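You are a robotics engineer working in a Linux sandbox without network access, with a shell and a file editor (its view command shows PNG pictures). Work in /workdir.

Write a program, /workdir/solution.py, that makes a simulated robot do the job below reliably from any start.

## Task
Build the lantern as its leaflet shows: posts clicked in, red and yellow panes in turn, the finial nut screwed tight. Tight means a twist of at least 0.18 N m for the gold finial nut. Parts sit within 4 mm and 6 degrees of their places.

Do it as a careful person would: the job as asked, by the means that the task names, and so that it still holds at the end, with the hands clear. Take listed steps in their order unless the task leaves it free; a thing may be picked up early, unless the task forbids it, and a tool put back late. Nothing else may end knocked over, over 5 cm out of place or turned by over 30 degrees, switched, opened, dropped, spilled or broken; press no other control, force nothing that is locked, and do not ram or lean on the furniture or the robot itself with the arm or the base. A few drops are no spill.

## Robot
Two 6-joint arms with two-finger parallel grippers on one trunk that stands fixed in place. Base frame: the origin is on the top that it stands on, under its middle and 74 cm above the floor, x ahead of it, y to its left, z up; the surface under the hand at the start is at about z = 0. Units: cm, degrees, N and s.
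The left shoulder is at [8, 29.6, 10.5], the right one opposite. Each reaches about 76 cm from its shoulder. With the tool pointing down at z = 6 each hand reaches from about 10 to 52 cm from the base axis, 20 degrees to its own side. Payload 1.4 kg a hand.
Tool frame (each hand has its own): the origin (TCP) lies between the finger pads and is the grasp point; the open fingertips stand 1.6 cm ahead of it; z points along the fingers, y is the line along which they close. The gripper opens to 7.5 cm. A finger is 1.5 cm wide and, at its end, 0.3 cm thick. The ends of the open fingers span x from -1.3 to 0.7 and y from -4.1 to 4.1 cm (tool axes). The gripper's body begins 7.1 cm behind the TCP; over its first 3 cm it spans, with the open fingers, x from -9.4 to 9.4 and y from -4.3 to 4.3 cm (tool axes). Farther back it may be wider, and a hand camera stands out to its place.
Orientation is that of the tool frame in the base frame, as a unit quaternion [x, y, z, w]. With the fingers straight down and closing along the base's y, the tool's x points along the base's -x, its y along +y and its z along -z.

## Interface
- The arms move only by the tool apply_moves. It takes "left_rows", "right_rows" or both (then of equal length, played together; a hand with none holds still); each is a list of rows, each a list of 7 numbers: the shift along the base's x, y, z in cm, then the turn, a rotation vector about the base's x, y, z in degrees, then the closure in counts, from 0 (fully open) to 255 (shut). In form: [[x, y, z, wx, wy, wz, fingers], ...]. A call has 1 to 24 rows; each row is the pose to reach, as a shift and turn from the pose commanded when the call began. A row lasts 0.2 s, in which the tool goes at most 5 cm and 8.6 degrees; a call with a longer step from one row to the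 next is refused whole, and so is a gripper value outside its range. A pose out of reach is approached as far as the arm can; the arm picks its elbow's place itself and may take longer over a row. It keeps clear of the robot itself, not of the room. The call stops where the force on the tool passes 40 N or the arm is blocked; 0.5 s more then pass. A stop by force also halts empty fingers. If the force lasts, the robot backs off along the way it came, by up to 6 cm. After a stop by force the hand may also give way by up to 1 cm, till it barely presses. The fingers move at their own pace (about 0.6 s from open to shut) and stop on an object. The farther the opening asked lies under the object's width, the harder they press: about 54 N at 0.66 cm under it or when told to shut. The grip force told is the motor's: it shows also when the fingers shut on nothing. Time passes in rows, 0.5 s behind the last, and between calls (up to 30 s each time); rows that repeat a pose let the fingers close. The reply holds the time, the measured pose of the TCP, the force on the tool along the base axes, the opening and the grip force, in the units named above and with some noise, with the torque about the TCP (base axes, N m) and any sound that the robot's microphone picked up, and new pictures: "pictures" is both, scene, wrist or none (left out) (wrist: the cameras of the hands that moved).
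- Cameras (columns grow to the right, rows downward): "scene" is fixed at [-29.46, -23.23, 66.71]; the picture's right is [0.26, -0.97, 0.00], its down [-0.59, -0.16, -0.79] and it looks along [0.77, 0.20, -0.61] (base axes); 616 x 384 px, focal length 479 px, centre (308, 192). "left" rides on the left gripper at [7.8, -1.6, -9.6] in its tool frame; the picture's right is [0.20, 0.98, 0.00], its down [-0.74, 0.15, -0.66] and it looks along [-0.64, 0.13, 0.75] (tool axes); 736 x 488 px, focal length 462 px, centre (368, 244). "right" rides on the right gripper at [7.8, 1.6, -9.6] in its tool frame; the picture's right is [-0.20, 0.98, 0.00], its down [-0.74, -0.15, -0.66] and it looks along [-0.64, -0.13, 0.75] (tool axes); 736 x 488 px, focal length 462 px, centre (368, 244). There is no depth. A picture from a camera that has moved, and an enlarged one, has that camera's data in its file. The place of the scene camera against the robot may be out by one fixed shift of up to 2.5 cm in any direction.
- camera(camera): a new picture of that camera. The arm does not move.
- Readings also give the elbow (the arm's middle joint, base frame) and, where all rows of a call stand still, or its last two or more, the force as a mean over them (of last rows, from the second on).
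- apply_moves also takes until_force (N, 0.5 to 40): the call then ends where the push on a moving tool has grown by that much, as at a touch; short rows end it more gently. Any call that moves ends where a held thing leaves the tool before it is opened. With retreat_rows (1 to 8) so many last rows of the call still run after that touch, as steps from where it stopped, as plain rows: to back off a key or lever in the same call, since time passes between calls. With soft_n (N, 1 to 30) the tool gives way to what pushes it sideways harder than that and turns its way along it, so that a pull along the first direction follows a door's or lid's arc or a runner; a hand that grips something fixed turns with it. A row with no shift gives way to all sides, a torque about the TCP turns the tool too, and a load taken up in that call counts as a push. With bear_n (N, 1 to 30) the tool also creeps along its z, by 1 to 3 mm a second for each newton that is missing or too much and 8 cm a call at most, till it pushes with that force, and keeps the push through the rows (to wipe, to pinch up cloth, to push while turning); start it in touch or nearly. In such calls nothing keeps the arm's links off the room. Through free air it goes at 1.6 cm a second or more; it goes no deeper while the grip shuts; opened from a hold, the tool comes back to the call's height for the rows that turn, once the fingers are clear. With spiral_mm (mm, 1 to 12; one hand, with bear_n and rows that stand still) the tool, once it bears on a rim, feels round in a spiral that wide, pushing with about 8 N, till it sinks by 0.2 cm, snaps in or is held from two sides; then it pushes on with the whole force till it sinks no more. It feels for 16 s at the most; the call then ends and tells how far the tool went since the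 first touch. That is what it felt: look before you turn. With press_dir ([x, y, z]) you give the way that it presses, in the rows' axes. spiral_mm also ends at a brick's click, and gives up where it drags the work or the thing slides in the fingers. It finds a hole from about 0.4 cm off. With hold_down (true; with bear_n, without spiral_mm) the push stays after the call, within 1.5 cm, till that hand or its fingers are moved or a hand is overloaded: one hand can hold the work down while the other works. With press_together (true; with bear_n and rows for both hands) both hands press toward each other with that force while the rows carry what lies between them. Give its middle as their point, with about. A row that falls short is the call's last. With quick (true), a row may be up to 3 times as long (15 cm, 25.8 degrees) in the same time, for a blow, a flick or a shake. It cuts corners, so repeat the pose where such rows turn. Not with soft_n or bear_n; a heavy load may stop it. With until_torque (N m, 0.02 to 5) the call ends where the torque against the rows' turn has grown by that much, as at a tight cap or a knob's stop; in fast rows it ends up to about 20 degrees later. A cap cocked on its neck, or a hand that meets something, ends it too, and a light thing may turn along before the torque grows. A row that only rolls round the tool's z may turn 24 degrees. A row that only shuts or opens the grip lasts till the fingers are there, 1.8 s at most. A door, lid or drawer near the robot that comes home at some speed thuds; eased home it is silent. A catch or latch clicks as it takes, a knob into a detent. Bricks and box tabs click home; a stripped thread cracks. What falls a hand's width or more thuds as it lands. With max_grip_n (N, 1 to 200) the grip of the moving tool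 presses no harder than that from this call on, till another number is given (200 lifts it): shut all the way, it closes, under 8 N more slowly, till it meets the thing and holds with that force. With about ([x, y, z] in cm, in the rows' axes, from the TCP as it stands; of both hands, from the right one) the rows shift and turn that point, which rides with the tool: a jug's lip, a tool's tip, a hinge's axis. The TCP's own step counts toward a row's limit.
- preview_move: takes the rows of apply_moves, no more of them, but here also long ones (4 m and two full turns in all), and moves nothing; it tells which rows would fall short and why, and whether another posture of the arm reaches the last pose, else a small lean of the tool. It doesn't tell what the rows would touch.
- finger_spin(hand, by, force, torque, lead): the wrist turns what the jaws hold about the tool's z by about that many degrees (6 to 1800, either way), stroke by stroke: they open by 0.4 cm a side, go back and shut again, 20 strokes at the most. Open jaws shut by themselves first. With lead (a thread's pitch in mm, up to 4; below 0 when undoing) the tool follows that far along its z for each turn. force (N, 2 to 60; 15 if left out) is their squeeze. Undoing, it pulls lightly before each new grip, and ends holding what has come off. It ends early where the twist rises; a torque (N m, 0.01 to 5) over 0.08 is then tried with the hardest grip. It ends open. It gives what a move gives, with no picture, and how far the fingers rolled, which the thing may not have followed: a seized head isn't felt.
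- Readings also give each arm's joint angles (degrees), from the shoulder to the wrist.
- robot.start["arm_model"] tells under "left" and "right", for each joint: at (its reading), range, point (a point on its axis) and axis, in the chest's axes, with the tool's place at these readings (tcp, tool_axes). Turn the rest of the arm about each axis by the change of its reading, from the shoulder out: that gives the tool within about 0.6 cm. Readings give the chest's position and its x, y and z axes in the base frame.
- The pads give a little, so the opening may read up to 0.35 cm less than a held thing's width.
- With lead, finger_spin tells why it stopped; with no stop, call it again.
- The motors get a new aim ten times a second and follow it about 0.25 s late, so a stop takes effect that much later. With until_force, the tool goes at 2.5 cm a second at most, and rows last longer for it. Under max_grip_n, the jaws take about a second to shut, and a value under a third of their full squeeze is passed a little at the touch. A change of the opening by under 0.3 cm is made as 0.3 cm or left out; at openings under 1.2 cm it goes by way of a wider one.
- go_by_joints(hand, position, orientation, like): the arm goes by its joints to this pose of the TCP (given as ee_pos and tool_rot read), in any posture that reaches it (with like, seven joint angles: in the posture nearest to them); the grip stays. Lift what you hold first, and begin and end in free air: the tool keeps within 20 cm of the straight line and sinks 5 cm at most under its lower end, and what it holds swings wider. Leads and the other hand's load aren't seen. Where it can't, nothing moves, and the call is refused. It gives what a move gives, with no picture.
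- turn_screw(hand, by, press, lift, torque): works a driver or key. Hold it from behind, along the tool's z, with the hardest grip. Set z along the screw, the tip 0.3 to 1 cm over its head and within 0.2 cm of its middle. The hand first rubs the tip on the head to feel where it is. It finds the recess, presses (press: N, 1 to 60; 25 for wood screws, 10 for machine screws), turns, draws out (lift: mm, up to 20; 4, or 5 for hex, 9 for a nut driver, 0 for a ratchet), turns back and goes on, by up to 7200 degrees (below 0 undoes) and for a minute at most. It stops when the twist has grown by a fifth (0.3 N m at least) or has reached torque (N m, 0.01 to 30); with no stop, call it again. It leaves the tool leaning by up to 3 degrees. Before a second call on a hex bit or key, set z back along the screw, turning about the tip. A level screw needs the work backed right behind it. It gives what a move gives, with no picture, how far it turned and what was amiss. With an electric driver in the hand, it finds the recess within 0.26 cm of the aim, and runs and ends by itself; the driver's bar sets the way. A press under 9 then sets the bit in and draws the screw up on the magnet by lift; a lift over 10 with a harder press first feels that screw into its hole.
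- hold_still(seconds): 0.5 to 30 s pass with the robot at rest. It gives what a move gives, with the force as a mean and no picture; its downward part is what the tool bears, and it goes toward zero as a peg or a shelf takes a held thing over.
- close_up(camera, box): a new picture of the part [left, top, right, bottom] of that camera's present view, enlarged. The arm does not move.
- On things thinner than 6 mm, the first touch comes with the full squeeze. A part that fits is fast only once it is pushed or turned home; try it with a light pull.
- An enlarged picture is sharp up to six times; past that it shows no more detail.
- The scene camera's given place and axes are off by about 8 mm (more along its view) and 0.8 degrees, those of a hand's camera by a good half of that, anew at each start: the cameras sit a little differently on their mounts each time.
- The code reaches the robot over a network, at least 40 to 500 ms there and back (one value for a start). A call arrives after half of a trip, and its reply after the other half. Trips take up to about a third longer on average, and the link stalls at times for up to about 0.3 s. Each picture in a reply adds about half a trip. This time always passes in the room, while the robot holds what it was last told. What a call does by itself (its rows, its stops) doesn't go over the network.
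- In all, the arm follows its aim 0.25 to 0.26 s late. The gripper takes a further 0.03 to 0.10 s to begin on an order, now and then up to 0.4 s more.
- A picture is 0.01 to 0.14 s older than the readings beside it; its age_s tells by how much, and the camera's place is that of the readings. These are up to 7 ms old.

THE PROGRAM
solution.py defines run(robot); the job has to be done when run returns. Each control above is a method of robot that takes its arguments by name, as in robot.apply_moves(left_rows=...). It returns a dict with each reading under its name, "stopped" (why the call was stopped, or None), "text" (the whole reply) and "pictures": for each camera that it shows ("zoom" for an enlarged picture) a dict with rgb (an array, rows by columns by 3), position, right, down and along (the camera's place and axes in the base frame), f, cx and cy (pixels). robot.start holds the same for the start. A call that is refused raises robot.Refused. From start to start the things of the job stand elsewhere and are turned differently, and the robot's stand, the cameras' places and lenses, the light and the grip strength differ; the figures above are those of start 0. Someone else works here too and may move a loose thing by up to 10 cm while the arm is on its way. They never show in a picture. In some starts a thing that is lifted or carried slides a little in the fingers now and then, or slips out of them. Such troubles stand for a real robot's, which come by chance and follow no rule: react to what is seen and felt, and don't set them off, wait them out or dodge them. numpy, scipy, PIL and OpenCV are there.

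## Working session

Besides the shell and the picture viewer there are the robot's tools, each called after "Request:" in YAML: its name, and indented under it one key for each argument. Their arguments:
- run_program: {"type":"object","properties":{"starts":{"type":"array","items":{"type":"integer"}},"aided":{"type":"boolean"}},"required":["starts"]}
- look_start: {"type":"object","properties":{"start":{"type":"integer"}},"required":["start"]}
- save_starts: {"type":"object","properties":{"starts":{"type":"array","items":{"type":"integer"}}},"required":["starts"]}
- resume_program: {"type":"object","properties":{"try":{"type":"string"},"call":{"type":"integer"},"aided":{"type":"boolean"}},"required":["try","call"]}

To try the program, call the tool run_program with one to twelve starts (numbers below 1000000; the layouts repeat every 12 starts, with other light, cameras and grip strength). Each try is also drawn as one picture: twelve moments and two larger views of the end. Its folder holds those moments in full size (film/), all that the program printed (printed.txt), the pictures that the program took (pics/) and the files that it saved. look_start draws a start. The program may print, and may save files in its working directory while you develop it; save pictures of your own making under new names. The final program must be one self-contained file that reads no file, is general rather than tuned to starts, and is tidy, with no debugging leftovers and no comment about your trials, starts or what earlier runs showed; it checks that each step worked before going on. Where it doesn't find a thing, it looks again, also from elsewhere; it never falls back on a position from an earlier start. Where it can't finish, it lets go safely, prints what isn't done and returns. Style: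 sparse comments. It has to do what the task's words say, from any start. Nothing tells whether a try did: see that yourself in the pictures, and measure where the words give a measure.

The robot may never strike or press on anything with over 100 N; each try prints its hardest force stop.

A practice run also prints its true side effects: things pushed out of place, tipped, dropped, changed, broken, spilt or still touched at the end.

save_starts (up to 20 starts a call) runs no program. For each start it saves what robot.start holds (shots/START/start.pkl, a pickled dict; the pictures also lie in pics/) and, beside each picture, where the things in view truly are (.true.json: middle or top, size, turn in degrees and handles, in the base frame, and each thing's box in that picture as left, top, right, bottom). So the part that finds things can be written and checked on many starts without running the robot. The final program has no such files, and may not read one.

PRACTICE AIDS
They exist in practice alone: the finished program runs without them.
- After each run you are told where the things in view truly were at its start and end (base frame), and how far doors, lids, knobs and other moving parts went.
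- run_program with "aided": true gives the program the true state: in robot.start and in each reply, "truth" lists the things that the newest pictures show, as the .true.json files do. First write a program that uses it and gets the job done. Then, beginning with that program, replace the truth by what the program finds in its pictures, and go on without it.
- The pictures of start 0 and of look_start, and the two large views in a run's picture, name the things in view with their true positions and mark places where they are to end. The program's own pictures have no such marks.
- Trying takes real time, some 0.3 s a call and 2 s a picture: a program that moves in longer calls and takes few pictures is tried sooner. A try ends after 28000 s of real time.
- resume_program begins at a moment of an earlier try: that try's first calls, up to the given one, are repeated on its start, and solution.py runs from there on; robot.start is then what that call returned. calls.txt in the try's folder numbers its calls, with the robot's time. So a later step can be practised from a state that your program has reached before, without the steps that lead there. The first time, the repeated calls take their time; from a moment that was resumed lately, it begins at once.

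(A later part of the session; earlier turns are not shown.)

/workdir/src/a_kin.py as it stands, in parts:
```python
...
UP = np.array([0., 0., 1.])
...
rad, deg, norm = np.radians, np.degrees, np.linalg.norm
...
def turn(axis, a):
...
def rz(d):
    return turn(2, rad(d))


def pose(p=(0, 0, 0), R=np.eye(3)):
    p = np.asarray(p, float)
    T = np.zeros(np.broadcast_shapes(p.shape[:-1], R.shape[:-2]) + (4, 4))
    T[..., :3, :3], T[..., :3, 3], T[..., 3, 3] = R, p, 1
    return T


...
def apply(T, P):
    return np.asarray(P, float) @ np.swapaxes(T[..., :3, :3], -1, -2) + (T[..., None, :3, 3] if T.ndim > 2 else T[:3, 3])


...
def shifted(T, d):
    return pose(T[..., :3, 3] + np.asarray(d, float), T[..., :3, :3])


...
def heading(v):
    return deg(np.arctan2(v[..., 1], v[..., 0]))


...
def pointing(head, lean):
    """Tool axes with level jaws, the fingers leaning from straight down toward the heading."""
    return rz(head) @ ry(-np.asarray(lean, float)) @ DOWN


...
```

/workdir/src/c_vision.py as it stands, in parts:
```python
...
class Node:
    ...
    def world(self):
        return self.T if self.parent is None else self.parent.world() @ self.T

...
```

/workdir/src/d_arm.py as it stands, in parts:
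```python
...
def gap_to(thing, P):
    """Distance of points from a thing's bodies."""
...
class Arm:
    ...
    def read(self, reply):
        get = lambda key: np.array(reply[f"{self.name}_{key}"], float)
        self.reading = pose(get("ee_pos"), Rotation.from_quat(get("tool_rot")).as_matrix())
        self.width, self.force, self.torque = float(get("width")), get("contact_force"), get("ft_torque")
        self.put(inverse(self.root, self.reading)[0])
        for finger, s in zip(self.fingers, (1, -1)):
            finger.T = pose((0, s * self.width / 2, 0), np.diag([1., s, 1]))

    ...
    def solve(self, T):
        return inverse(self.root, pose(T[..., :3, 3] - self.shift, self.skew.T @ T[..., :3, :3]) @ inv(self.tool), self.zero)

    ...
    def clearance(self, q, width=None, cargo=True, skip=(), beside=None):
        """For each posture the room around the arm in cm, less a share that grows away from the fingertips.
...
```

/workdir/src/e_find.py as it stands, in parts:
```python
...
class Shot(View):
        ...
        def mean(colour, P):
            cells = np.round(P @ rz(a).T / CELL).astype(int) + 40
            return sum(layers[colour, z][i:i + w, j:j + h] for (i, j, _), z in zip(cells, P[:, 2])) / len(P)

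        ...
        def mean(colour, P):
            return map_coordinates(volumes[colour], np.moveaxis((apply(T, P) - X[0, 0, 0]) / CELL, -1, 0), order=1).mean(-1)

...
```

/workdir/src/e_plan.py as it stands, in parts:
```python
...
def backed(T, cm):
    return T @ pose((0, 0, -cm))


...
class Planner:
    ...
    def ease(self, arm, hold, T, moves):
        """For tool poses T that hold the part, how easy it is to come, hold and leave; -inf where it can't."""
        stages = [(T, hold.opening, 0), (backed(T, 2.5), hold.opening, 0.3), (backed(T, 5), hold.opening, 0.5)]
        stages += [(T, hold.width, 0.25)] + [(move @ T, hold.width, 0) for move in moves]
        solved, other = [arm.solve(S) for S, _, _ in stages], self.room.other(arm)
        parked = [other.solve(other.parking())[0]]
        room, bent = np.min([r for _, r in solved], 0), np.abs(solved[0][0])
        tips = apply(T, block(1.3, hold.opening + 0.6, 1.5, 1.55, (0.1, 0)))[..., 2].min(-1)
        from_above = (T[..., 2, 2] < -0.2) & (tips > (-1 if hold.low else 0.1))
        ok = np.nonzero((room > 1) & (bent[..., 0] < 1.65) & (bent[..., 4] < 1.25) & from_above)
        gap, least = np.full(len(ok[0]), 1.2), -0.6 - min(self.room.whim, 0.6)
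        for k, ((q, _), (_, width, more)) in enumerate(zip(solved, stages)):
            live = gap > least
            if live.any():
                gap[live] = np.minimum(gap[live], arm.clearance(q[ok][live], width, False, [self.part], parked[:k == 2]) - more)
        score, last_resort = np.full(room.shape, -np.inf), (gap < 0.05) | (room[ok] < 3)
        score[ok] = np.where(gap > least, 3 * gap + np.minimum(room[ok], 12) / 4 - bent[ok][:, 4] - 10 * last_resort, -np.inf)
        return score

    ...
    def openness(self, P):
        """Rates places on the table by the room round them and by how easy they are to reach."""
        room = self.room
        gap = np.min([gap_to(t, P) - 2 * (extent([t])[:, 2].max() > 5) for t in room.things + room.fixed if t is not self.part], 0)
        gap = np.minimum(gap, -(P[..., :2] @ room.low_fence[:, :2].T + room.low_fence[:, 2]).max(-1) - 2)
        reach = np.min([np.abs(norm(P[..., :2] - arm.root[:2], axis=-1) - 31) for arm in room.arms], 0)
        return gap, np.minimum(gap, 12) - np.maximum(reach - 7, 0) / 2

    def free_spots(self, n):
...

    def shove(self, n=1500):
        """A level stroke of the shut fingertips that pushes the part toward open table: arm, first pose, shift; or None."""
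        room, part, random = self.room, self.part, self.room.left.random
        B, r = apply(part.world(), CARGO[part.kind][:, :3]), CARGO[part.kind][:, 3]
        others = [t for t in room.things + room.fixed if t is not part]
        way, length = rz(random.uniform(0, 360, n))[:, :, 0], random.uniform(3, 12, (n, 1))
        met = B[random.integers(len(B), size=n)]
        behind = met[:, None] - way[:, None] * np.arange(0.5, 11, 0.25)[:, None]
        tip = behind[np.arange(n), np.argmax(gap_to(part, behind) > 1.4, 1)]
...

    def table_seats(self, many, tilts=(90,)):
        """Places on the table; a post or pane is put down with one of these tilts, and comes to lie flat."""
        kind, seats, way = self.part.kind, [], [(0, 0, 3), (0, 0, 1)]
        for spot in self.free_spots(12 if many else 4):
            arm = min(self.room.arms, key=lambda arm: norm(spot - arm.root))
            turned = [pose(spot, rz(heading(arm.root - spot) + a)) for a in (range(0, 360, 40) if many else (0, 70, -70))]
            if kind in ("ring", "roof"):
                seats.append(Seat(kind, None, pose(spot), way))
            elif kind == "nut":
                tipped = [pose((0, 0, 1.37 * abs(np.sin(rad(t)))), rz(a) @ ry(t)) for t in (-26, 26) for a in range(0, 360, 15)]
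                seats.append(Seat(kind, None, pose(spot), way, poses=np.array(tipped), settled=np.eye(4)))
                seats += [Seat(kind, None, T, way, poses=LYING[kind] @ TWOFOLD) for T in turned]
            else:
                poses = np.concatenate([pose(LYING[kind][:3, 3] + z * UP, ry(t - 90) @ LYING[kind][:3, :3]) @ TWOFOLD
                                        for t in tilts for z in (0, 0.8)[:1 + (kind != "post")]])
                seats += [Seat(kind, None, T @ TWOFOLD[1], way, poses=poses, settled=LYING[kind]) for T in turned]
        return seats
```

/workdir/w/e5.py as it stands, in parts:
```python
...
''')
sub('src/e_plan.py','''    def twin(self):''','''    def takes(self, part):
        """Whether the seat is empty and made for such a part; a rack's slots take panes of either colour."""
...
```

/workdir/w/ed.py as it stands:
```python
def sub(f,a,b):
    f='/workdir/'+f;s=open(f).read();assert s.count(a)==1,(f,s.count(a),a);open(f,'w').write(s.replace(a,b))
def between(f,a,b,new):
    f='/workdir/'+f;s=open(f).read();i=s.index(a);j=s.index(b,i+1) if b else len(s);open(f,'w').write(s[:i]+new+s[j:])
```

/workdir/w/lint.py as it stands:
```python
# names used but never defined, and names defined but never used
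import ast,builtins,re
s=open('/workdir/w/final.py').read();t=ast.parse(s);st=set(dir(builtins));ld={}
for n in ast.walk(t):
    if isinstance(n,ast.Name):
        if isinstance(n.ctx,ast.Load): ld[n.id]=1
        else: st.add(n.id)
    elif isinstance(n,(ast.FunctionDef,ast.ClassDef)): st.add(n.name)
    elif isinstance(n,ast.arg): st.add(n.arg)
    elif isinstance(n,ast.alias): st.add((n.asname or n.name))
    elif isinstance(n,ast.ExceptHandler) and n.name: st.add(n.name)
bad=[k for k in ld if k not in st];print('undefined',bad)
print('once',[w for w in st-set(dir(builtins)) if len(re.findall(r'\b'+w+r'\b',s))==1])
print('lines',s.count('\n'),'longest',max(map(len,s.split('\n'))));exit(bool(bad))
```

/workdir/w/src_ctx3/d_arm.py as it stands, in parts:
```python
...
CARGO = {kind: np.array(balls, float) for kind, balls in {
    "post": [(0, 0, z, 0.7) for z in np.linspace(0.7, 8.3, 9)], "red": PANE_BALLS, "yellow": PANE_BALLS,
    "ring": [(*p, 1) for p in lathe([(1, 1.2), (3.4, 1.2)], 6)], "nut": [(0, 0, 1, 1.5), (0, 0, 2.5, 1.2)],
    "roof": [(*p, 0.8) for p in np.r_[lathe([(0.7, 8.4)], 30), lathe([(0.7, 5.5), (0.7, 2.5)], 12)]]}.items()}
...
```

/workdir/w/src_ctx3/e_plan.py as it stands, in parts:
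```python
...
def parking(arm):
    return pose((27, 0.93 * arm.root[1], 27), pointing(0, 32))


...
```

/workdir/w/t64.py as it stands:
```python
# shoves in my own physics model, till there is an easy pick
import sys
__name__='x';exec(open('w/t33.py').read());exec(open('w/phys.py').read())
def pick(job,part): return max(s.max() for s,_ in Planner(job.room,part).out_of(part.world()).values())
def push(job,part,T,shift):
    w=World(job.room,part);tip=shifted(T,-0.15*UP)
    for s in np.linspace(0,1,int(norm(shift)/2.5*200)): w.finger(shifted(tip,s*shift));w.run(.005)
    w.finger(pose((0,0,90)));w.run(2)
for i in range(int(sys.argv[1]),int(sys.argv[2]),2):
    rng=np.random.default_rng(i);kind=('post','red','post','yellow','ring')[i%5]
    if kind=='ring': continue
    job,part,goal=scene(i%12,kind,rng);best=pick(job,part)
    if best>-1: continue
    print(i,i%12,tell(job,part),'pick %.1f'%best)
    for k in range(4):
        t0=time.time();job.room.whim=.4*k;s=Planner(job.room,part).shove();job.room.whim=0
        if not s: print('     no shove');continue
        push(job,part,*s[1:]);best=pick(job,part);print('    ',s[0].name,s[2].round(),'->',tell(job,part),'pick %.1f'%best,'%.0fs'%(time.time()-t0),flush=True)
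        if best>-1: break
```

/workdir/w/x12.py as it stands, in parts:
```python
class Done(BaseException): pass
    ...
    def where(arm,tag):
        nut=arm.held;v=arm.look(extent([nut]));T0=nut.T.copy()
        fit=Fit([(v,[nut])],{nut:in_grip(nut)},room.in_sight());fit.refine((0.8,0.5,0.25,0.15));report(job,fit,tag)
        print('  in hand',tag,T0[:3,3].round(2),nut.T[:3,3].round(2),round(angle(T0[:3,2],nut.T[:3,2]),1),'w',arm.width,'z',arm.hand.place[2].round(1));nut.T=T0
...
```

```bash
cd /workdir && cat > /tmp/e1.py <<'E'
exec(open('w/ed.py').read())
between('src/e_plan.py','    def shove(self','    def table_seats','''    def pushes(self, n=3000):
        """Level pushes of the part toward open table: where the fingertips start, their shift, and what it is worth."""
        room, part, random = self.room, self.part, self.room.left.random
        B, r = apply(part.world(), CARGO[part.kind][:, :3]), CARGO[part.kind][:, 3]
        way, length = rz(random.uniform(0, 360, n))[:, :, 0], random.uniform(3, 14, (n, 1))
        met = B[random.integers(len(B), size=n)]
        behind = met[:, None] - way[:, None] * np.arange(0.5, 11, 0.25)[:, None]
        tip = behind[np.arange(n), np.argmax(gap_to(part, behind) > 1.2, 1)]
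        tip[:, 2] = np.maximum(met[:, 2] - 0.3, 0.25)
        moved = B + (way * length)[:, None, None] * np.linspace(0, 1, 7)[:, None, None]
        gap = np.min([gap_to(t, moved) - r for t in room.things + room.fixed if t is not part], 0).min(2)
        jammed = np.maximum(min(gap[0, 0], 0) - gap.min(1), 0)
        to_go = cdist(moved[:, -1].mean(1), self.free_spots(6) or [B[0]]).min(1)
        worth = (np.minimum(self.openness(moved[:, -1] * (1, 1, 0))[1].min(1), 4) / 2 - to_go / 2 - 6 * jammed
                 - norm(np.cross(met - B.mean(0), way), axis=1) + random.normal(0, room.whim, n))
        return tip, way * (length + 0.8), worth

    def shove(self):
        """The best push that an arm can do with its fingers shut: arm, first pose and shift; or None."""
        tips, shifts, worths = self.pushes()
        strokes, k = [], np.repeat(np.argsort(-worths)[:1200], 25)
        for arm in self.room.arms:
            other, draw = self.room.other(arm), lambda a, b: arm.random.uniform(a, b, len(k))
            R = pointing(heading(tips[k] - arm.root) + draw(-120, 120), draw(-40, 65)) @ turn(0, draw(-0.6, 0.6))
            T, shift, worth = pose(tips[k] - 1.6 * R[:, :, 2], R), shifts[k], worths[k] - R[:, 2, 2]
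            stages = [(shifted(T, s * shift + z * UP), [self.part]) for s, z in ((1, 0.4), (0.6, 0.4), (0.3, 0.4), (1, 3))]
            for S, skip in [(backed(shifted(T, 0.4 * UP), cm), []) for cm in (0, 2.5, 5)] + stages:
                q, space = arm.solve(S)
                worth[(space < 3) | (np.abs(q[:, 0]) > 1.65) | (np.abs(q[:, 4]) > 1.2)] = -np.inf
                live = np.flatnonzero(np.isfinite(worth))
                if len(live):
                    gap = arm.clearance(q[live], 0, False, skip, [other.solve(other.parking())[0]])
                    worth[live] += np.where(gap > -0.2, np.minimum(gap, 1) - 1, -np.inf) / 2
            strokes.append((worth.max(), arm, T[worth.argmax()], shift[worth.argmax()]))
        best = max(strokes, key=lambda stroke: stroke[0])
        return best[1:] if np.isfinite(best[0]) else None

''')
sub('src/e_plan.py','''        stages = [(T, hold.opening, 0), (backed(T, 2.5), hold.opening, 0.3), (backed(T, 5), hold.opening, 0.5)]
        stages += [(T, hold.width, 0.25)] +''','''        over = shifted(T, 0.5 * UP) if hold.low and hold.use == "fallen" else T
        stages = [(over, hold.opening, 0), (backed(T, 2.5), hold.opening, 0.3), (backed(T, 5), hold.opening, 0.5)]
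        stages += [(over, hold.width, 0.25)] +''')
E
python3 /tmp/e1.py
export OMP_NUM_THREADS=1 OPENBLAS_NUM_THREADS=1; (timeout 570 python3 w/t64.py 0 200 > /tmp/a0.txt 2>&1 &  timeout 570 python3 w/t64.py 1 200 > /tmp/a1.txt 2>&1; wait); cat /tmp/a0.txt /tmp/a1.txt | sed 's/ head [-0-9]*//; s/mid //; s/tilt //; s/ face / /; s/near //; s/  */ /g' | cut -c1-110
```

```text
6 6 red [ 32.1 -20.9 1.5] 90 148 ['base', 'post'] pick -inf
 right [ 5. 12. 0.] -> red [ 32.5 -20.5 0.6] 90 170 ['base'] pick -7.8 6s
 right [3. 5. 0.] -> red [ 34.3 -15.3 0.6] 90 170 ['base', 'roof'] pick -inf 6s
 right [ 2. 14. 0.] -> red [35.1 -2.2 0.2] 90 180 [] pick 5.8 6s
36 0 red [60.8 1.1 2.2] 90 0 ['pane rack', 'yellow'] pick -inf
 no shove
 no shove
 right [-11. 9. 0.] -> red [60.9 1.6 2.2] 90 0 ['pane rack', 'yellow'] pick -inf 2s
 left [-10. 8. 0.] -> red [61.4 2.7 2.2] 90 0 ['pane rack', 'yellow'] pick -inf 2s
48 0 yellow [64. -9.9 0.2] 90 180 ['pane rack'] pick -inf
 right [-10. -6. 0.] -> yellow [ 63. -14.8 0.2] 90 180 [] pick -inf 2s
 right [-10. -11. 0.] -> yellow [ 63.8 -18.4 0.2] 90 180 [] pick -inf 2s
 right [-4. 1. 0.] -> yellow [ 64.3 -18.9 0.2] 90 180 [] pick -inf 2s
 right [-3. -6. 0.] -> yellow [ 65.1 -19.8 0.2] 90 180 [] pick -inf 2s
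50 2 post [ 20.5 -13. 3.3] 90 115 ['base', 'post', 'ring'] pick -7.5
 left [ 5. -3. 0.] -> post [ 21.4 -12.8 3.3] 90 73 ['base', 'post', 'ring'] pick -inf 5s
 right [12. 0. 0.] -> post [ 19.9 -14.2 3.3] 90 48 ['base', 'post'] pick -8.4 5s
 left [ 4. -2. 0.] -> post [ 21.5 -20.8 0.7] 90 161 [] pick 4.7 5s
56 8 red [ 33.1 -38.1 4.8] 55 145 ['pane rack', 'yellow'] pick -7.6
 right [ 2. 14. 0.] -> red [ 31.4 -34.5 2.2] 90 180 ['pane rack', 'yellow'] pick -inf 4s
 right [7. 6. 0.] -> red [ 33.4 -32.9 5.1] 130 140 ['pane rack', 'yellow'] pick 4.8 4s
76 4 red [ 35.6 -43.3 2.2] 90 180 ['pane rack', 'yellow'] pick -inf
 right [ 3. -3. 0.] -> red [ 37.1 -46.7 1.7] 106 163 ['pane rack'] pick -inf 4s
 no shove
 no shove
 no shove
86 2 red [ 35.9 -32.9 2.2] 90 180 ['pane rack'] pick -9.1
 right [-4. 13. 0.] -> red [ 35.5 -33. 2.2] 90 180 ['pane rack', 'yellow'] pick -inf 4s
 right [-4. 14. 0.] -> red [ 35.5 -33.1 2.2] 90 180 ['pane rack', 'yellow'] pick -inf 4s
 right [-5. 10. 0.] -> red [ 32.9 -37.6 2.2] 90 0 ['pane rack'] pick -inf 4s
 right [ 3. -3. 0.] -> red [ 34.8 -41.5 1.8] 101 20 ['pane rack'] pick -inf 4s
98 2 yellow [31.1 -8.5 1.6] 90 36 ['base', 'post'] pick -inf
 right [ 2. -10. 0.] -> yellow [ 31.8 -13.1 0.6] 87 5 ['base', 'roof'] pick 5.9 7s
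108 0 yellow [ 47.7 -13.3 0.6] 90 170 ['base'] pick -inf
 left [ 1. -4. 0.] -> yellow [ 47.9 -16.1 0.6] 90 171 ['base'] pick -inf 4s
 right [ -6. -12. 0.] -> yellow [ 48.4 -14.9 0.2] 90 180 ['base'] pick -9.2 5s
 left [ 2. -6. 0.] -> yellow [ 47.6 -19.5 0.2] 90 180 ['base'] pick -7.6 4s
 right [-3. -4. 0.] -> yellow [ 46. -23.5 0.2] 90 180 [] pick 4.2 4s
116 8 red [8.1 0.6 0.2] 90 180 ['base', 'trunk'] pick -inf
 left [2. 7. 0.] -> red [ 7.7 -0.1 0.2] 90 180 ['base', 'trunk'] pick -inf 5s
 left [-2. -3. 0.] -> red [ 7.9 -0. 0.2] 90 180 ['base', 'trunk'] pick -inf 5s
 left [ 3. -3. 0.] -> red [10. -0.4 0.2] 90 180 ['base', 'trunk'] pick 5.0 5s
148 4 yellow [ 30.8 -18.9 2.6] 81 45 ['base', 'post', 'yellow'] pick -inf
 right [-0. -6. 0.] -> yellow [ 30.9 -21.1 0.6] 87 5 ['base'] pick 6.3 8s
170 2 post [ 19.7 -11.4 3.3] 90 28 ['base', 'ring'] pick -8.2
 left [7. 2. 0.] -> post [ 23.1 -11.3 3.3] 90 57 ['base'] pick -7.4 5s
 right [ 9. -8. 0.] -> post [ 24.7 -12.3 3.3] 90 82 ['base', 'post', 'ring'] pick 4.1 5s
23 11 yellow [44.2 3.7 1.5] 107 163 ['base', 'pane rack', 'post'] pick -8.7
 left [ 3. -14. 0.] -> yellow [47.7 -3.2 2.5] 90 90 ['pane rack'] pick 4.3 6s
35 11 post [20.8 -2.3 0.7] 90 45 ['post rack'] pick -inf
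 right [ 3. -13. 0.] -> post [20.1 -4. 0.7] 90 39 ['post rack'] pick 5.0 6s
51 3 red [ 45.9 -20.1 0.8] 87 10 ['pane rack', 'roof'] pick -inf
 right [-10. 2. 0.] -> red [ 36.8 -20. 0.2] 90 0 ['pane rack'] pick -inf 4s
 right [-5. -1. 0.] -> red [ 32.7 -19.9 0.2] 90 0 ['base', 'pane rack'] pick -inf 5s
 right [-5. -4. 0.] -> red [ 32.3 -22.9 0.1] 90 0 ['pane rack'] pick 3.5 5s
55 7 post [ 33.1 -13.8 3.3] 90 97 ['base', 'post', 'ring'] pick -inf
 right [ -2. -13. 0.] -> post [ 32.9 -15.9 3.3] 90 177 ['base', 'post'] pick -inf 4s
 left [6. 4. 0.] -> post [ 38.5 -12. 3.3] 90 164 ['base', 'post'] pick 4.1 5s
61 1 red [ 7.8 -15.4 0.2] 90 0 ['base', 'shoulder'] pick -inf
 no shove
 no shove
 no shove
 no shove
83 11 yellow [57.1 5.8 2.2] 90 180 ['pane rack'] pick -10.1
 left [ -4. -14. 0.] -> yellow [60.1 1.5 2.2] 90 180 ['pane rack'] pick -10.2 3s
 left [ -6. -13. 0.] -> yellow [ 53.8 -10. 1.5] 103 165 ['pane rack'] pick 6.1 3s
93 9 yellow [ 28.5 -19.3 1.2] 81 11 ['pane rack'] pick -inf
 right [ 8. -0. 0.] -> yellow [ 32.8 -21.3 1.4] 81 14 ['pane rack'] pick 6.4 6s
113 5 yellow [ 30.3 -46.6 1.6] 104 16 ['pane rack'] pick -inf
 right [-6. 1. 0.] -> yellow [ 25.5 -48.3 1.2] 90 25 ['pane rack'] pick -inf 4s
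 right [-6. 1. 0.] -> yellow [ 23.6 -49.5 0.2] 90 0 [] pick -inf 3s
 no shove
 no shove
131 11 red [45.3 -1.9 1.6] 85 25 ['base', 'pane rack'] pick -inf
 left [ 1. -4. 0.] -> red [46.1 -5.1 1.5] 90 33 ['base', 'pane rack', 'post'] pick -inf 5s
 right [-1. 4. 0.] -> red [45.1 -1.5 0.6] 90 10 ['base', 'pane rack', 'post'] pick -inf 5s
 left [ 1. -5. 0.] -> red [45.2 -1.9 1. ] 90 18 ['base', 'pane rack', 'post'] pick -inf 5s
 left [ 3. -3. 0.] -> red [45.2 -2. 1. ] 90 20 ['base', 'pane rack', 'post'] pick -inf 5s
147 3 post [ 0.6 -10.6 0.7] 90 126 ['trunk'] pick -11.1
 right [10. 5. 0.] -> post [ 4.2 -6.7 0.7] 90 17 ['trunk'] pick 5.1 2s
151 7 red [ 45.4 -31.4 2.2] 90 180 ['pane rack', 'yellow'] pick -8.6
 right [-0. -4. 0.] -> red [ 44.8 -34.7 2.2] 90 180 ['pane rack', 'yellow'] pick -inf 4s
 no shove
 no shove
 right [-2. -4. 0.] -> red [ 43.7 -37.4 2.2] 90 180 ['pane rack'] pick -inf 3s
171 3 red [40.9 -3.8 0.2] 90 180 [] pick -9.1
 right [2. 8. 0.] -> red [39.8 1.9 0.2] 90 180 [] pick 3.0 6s
197 5 post [ 20.8 -26.3 0.7] 90 41 [] pick -7.6
 right [-3. 6. 0.] -> post [ 21.4 -23.2 0.7] 90 64 ['base'] pick 5.0 4s
```

```bash
cd /workdir; wc -l src/*.py; cat w/build.sh; cat w/x.sh
```

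```text
   142 src/a_kin.py
    80 src/b_shapes.py
   304 src/c_vision.py
   436 src/d_arm.py
   167 src/e_find.py
   257 src/e_plan.py
   261 src/f_survey.py
   516 src/g_job.py
    11 src/h_run.py
  2174 total
#!/bin/bash
# the final file: the sources without their debugging lines
cd /workdir; cat src/*.py | grep -v '#D$' > w/final.py; python3 -m py_compile w/final.py && python3 w/lint.py && cp w/final.py solution.py
#!/bin/bash
# build an experiment: src + aids + given files
cd /workdir; cat src/*.py w/aid.py "$@" > solution.py; python3 -m py_compile solution.py
```

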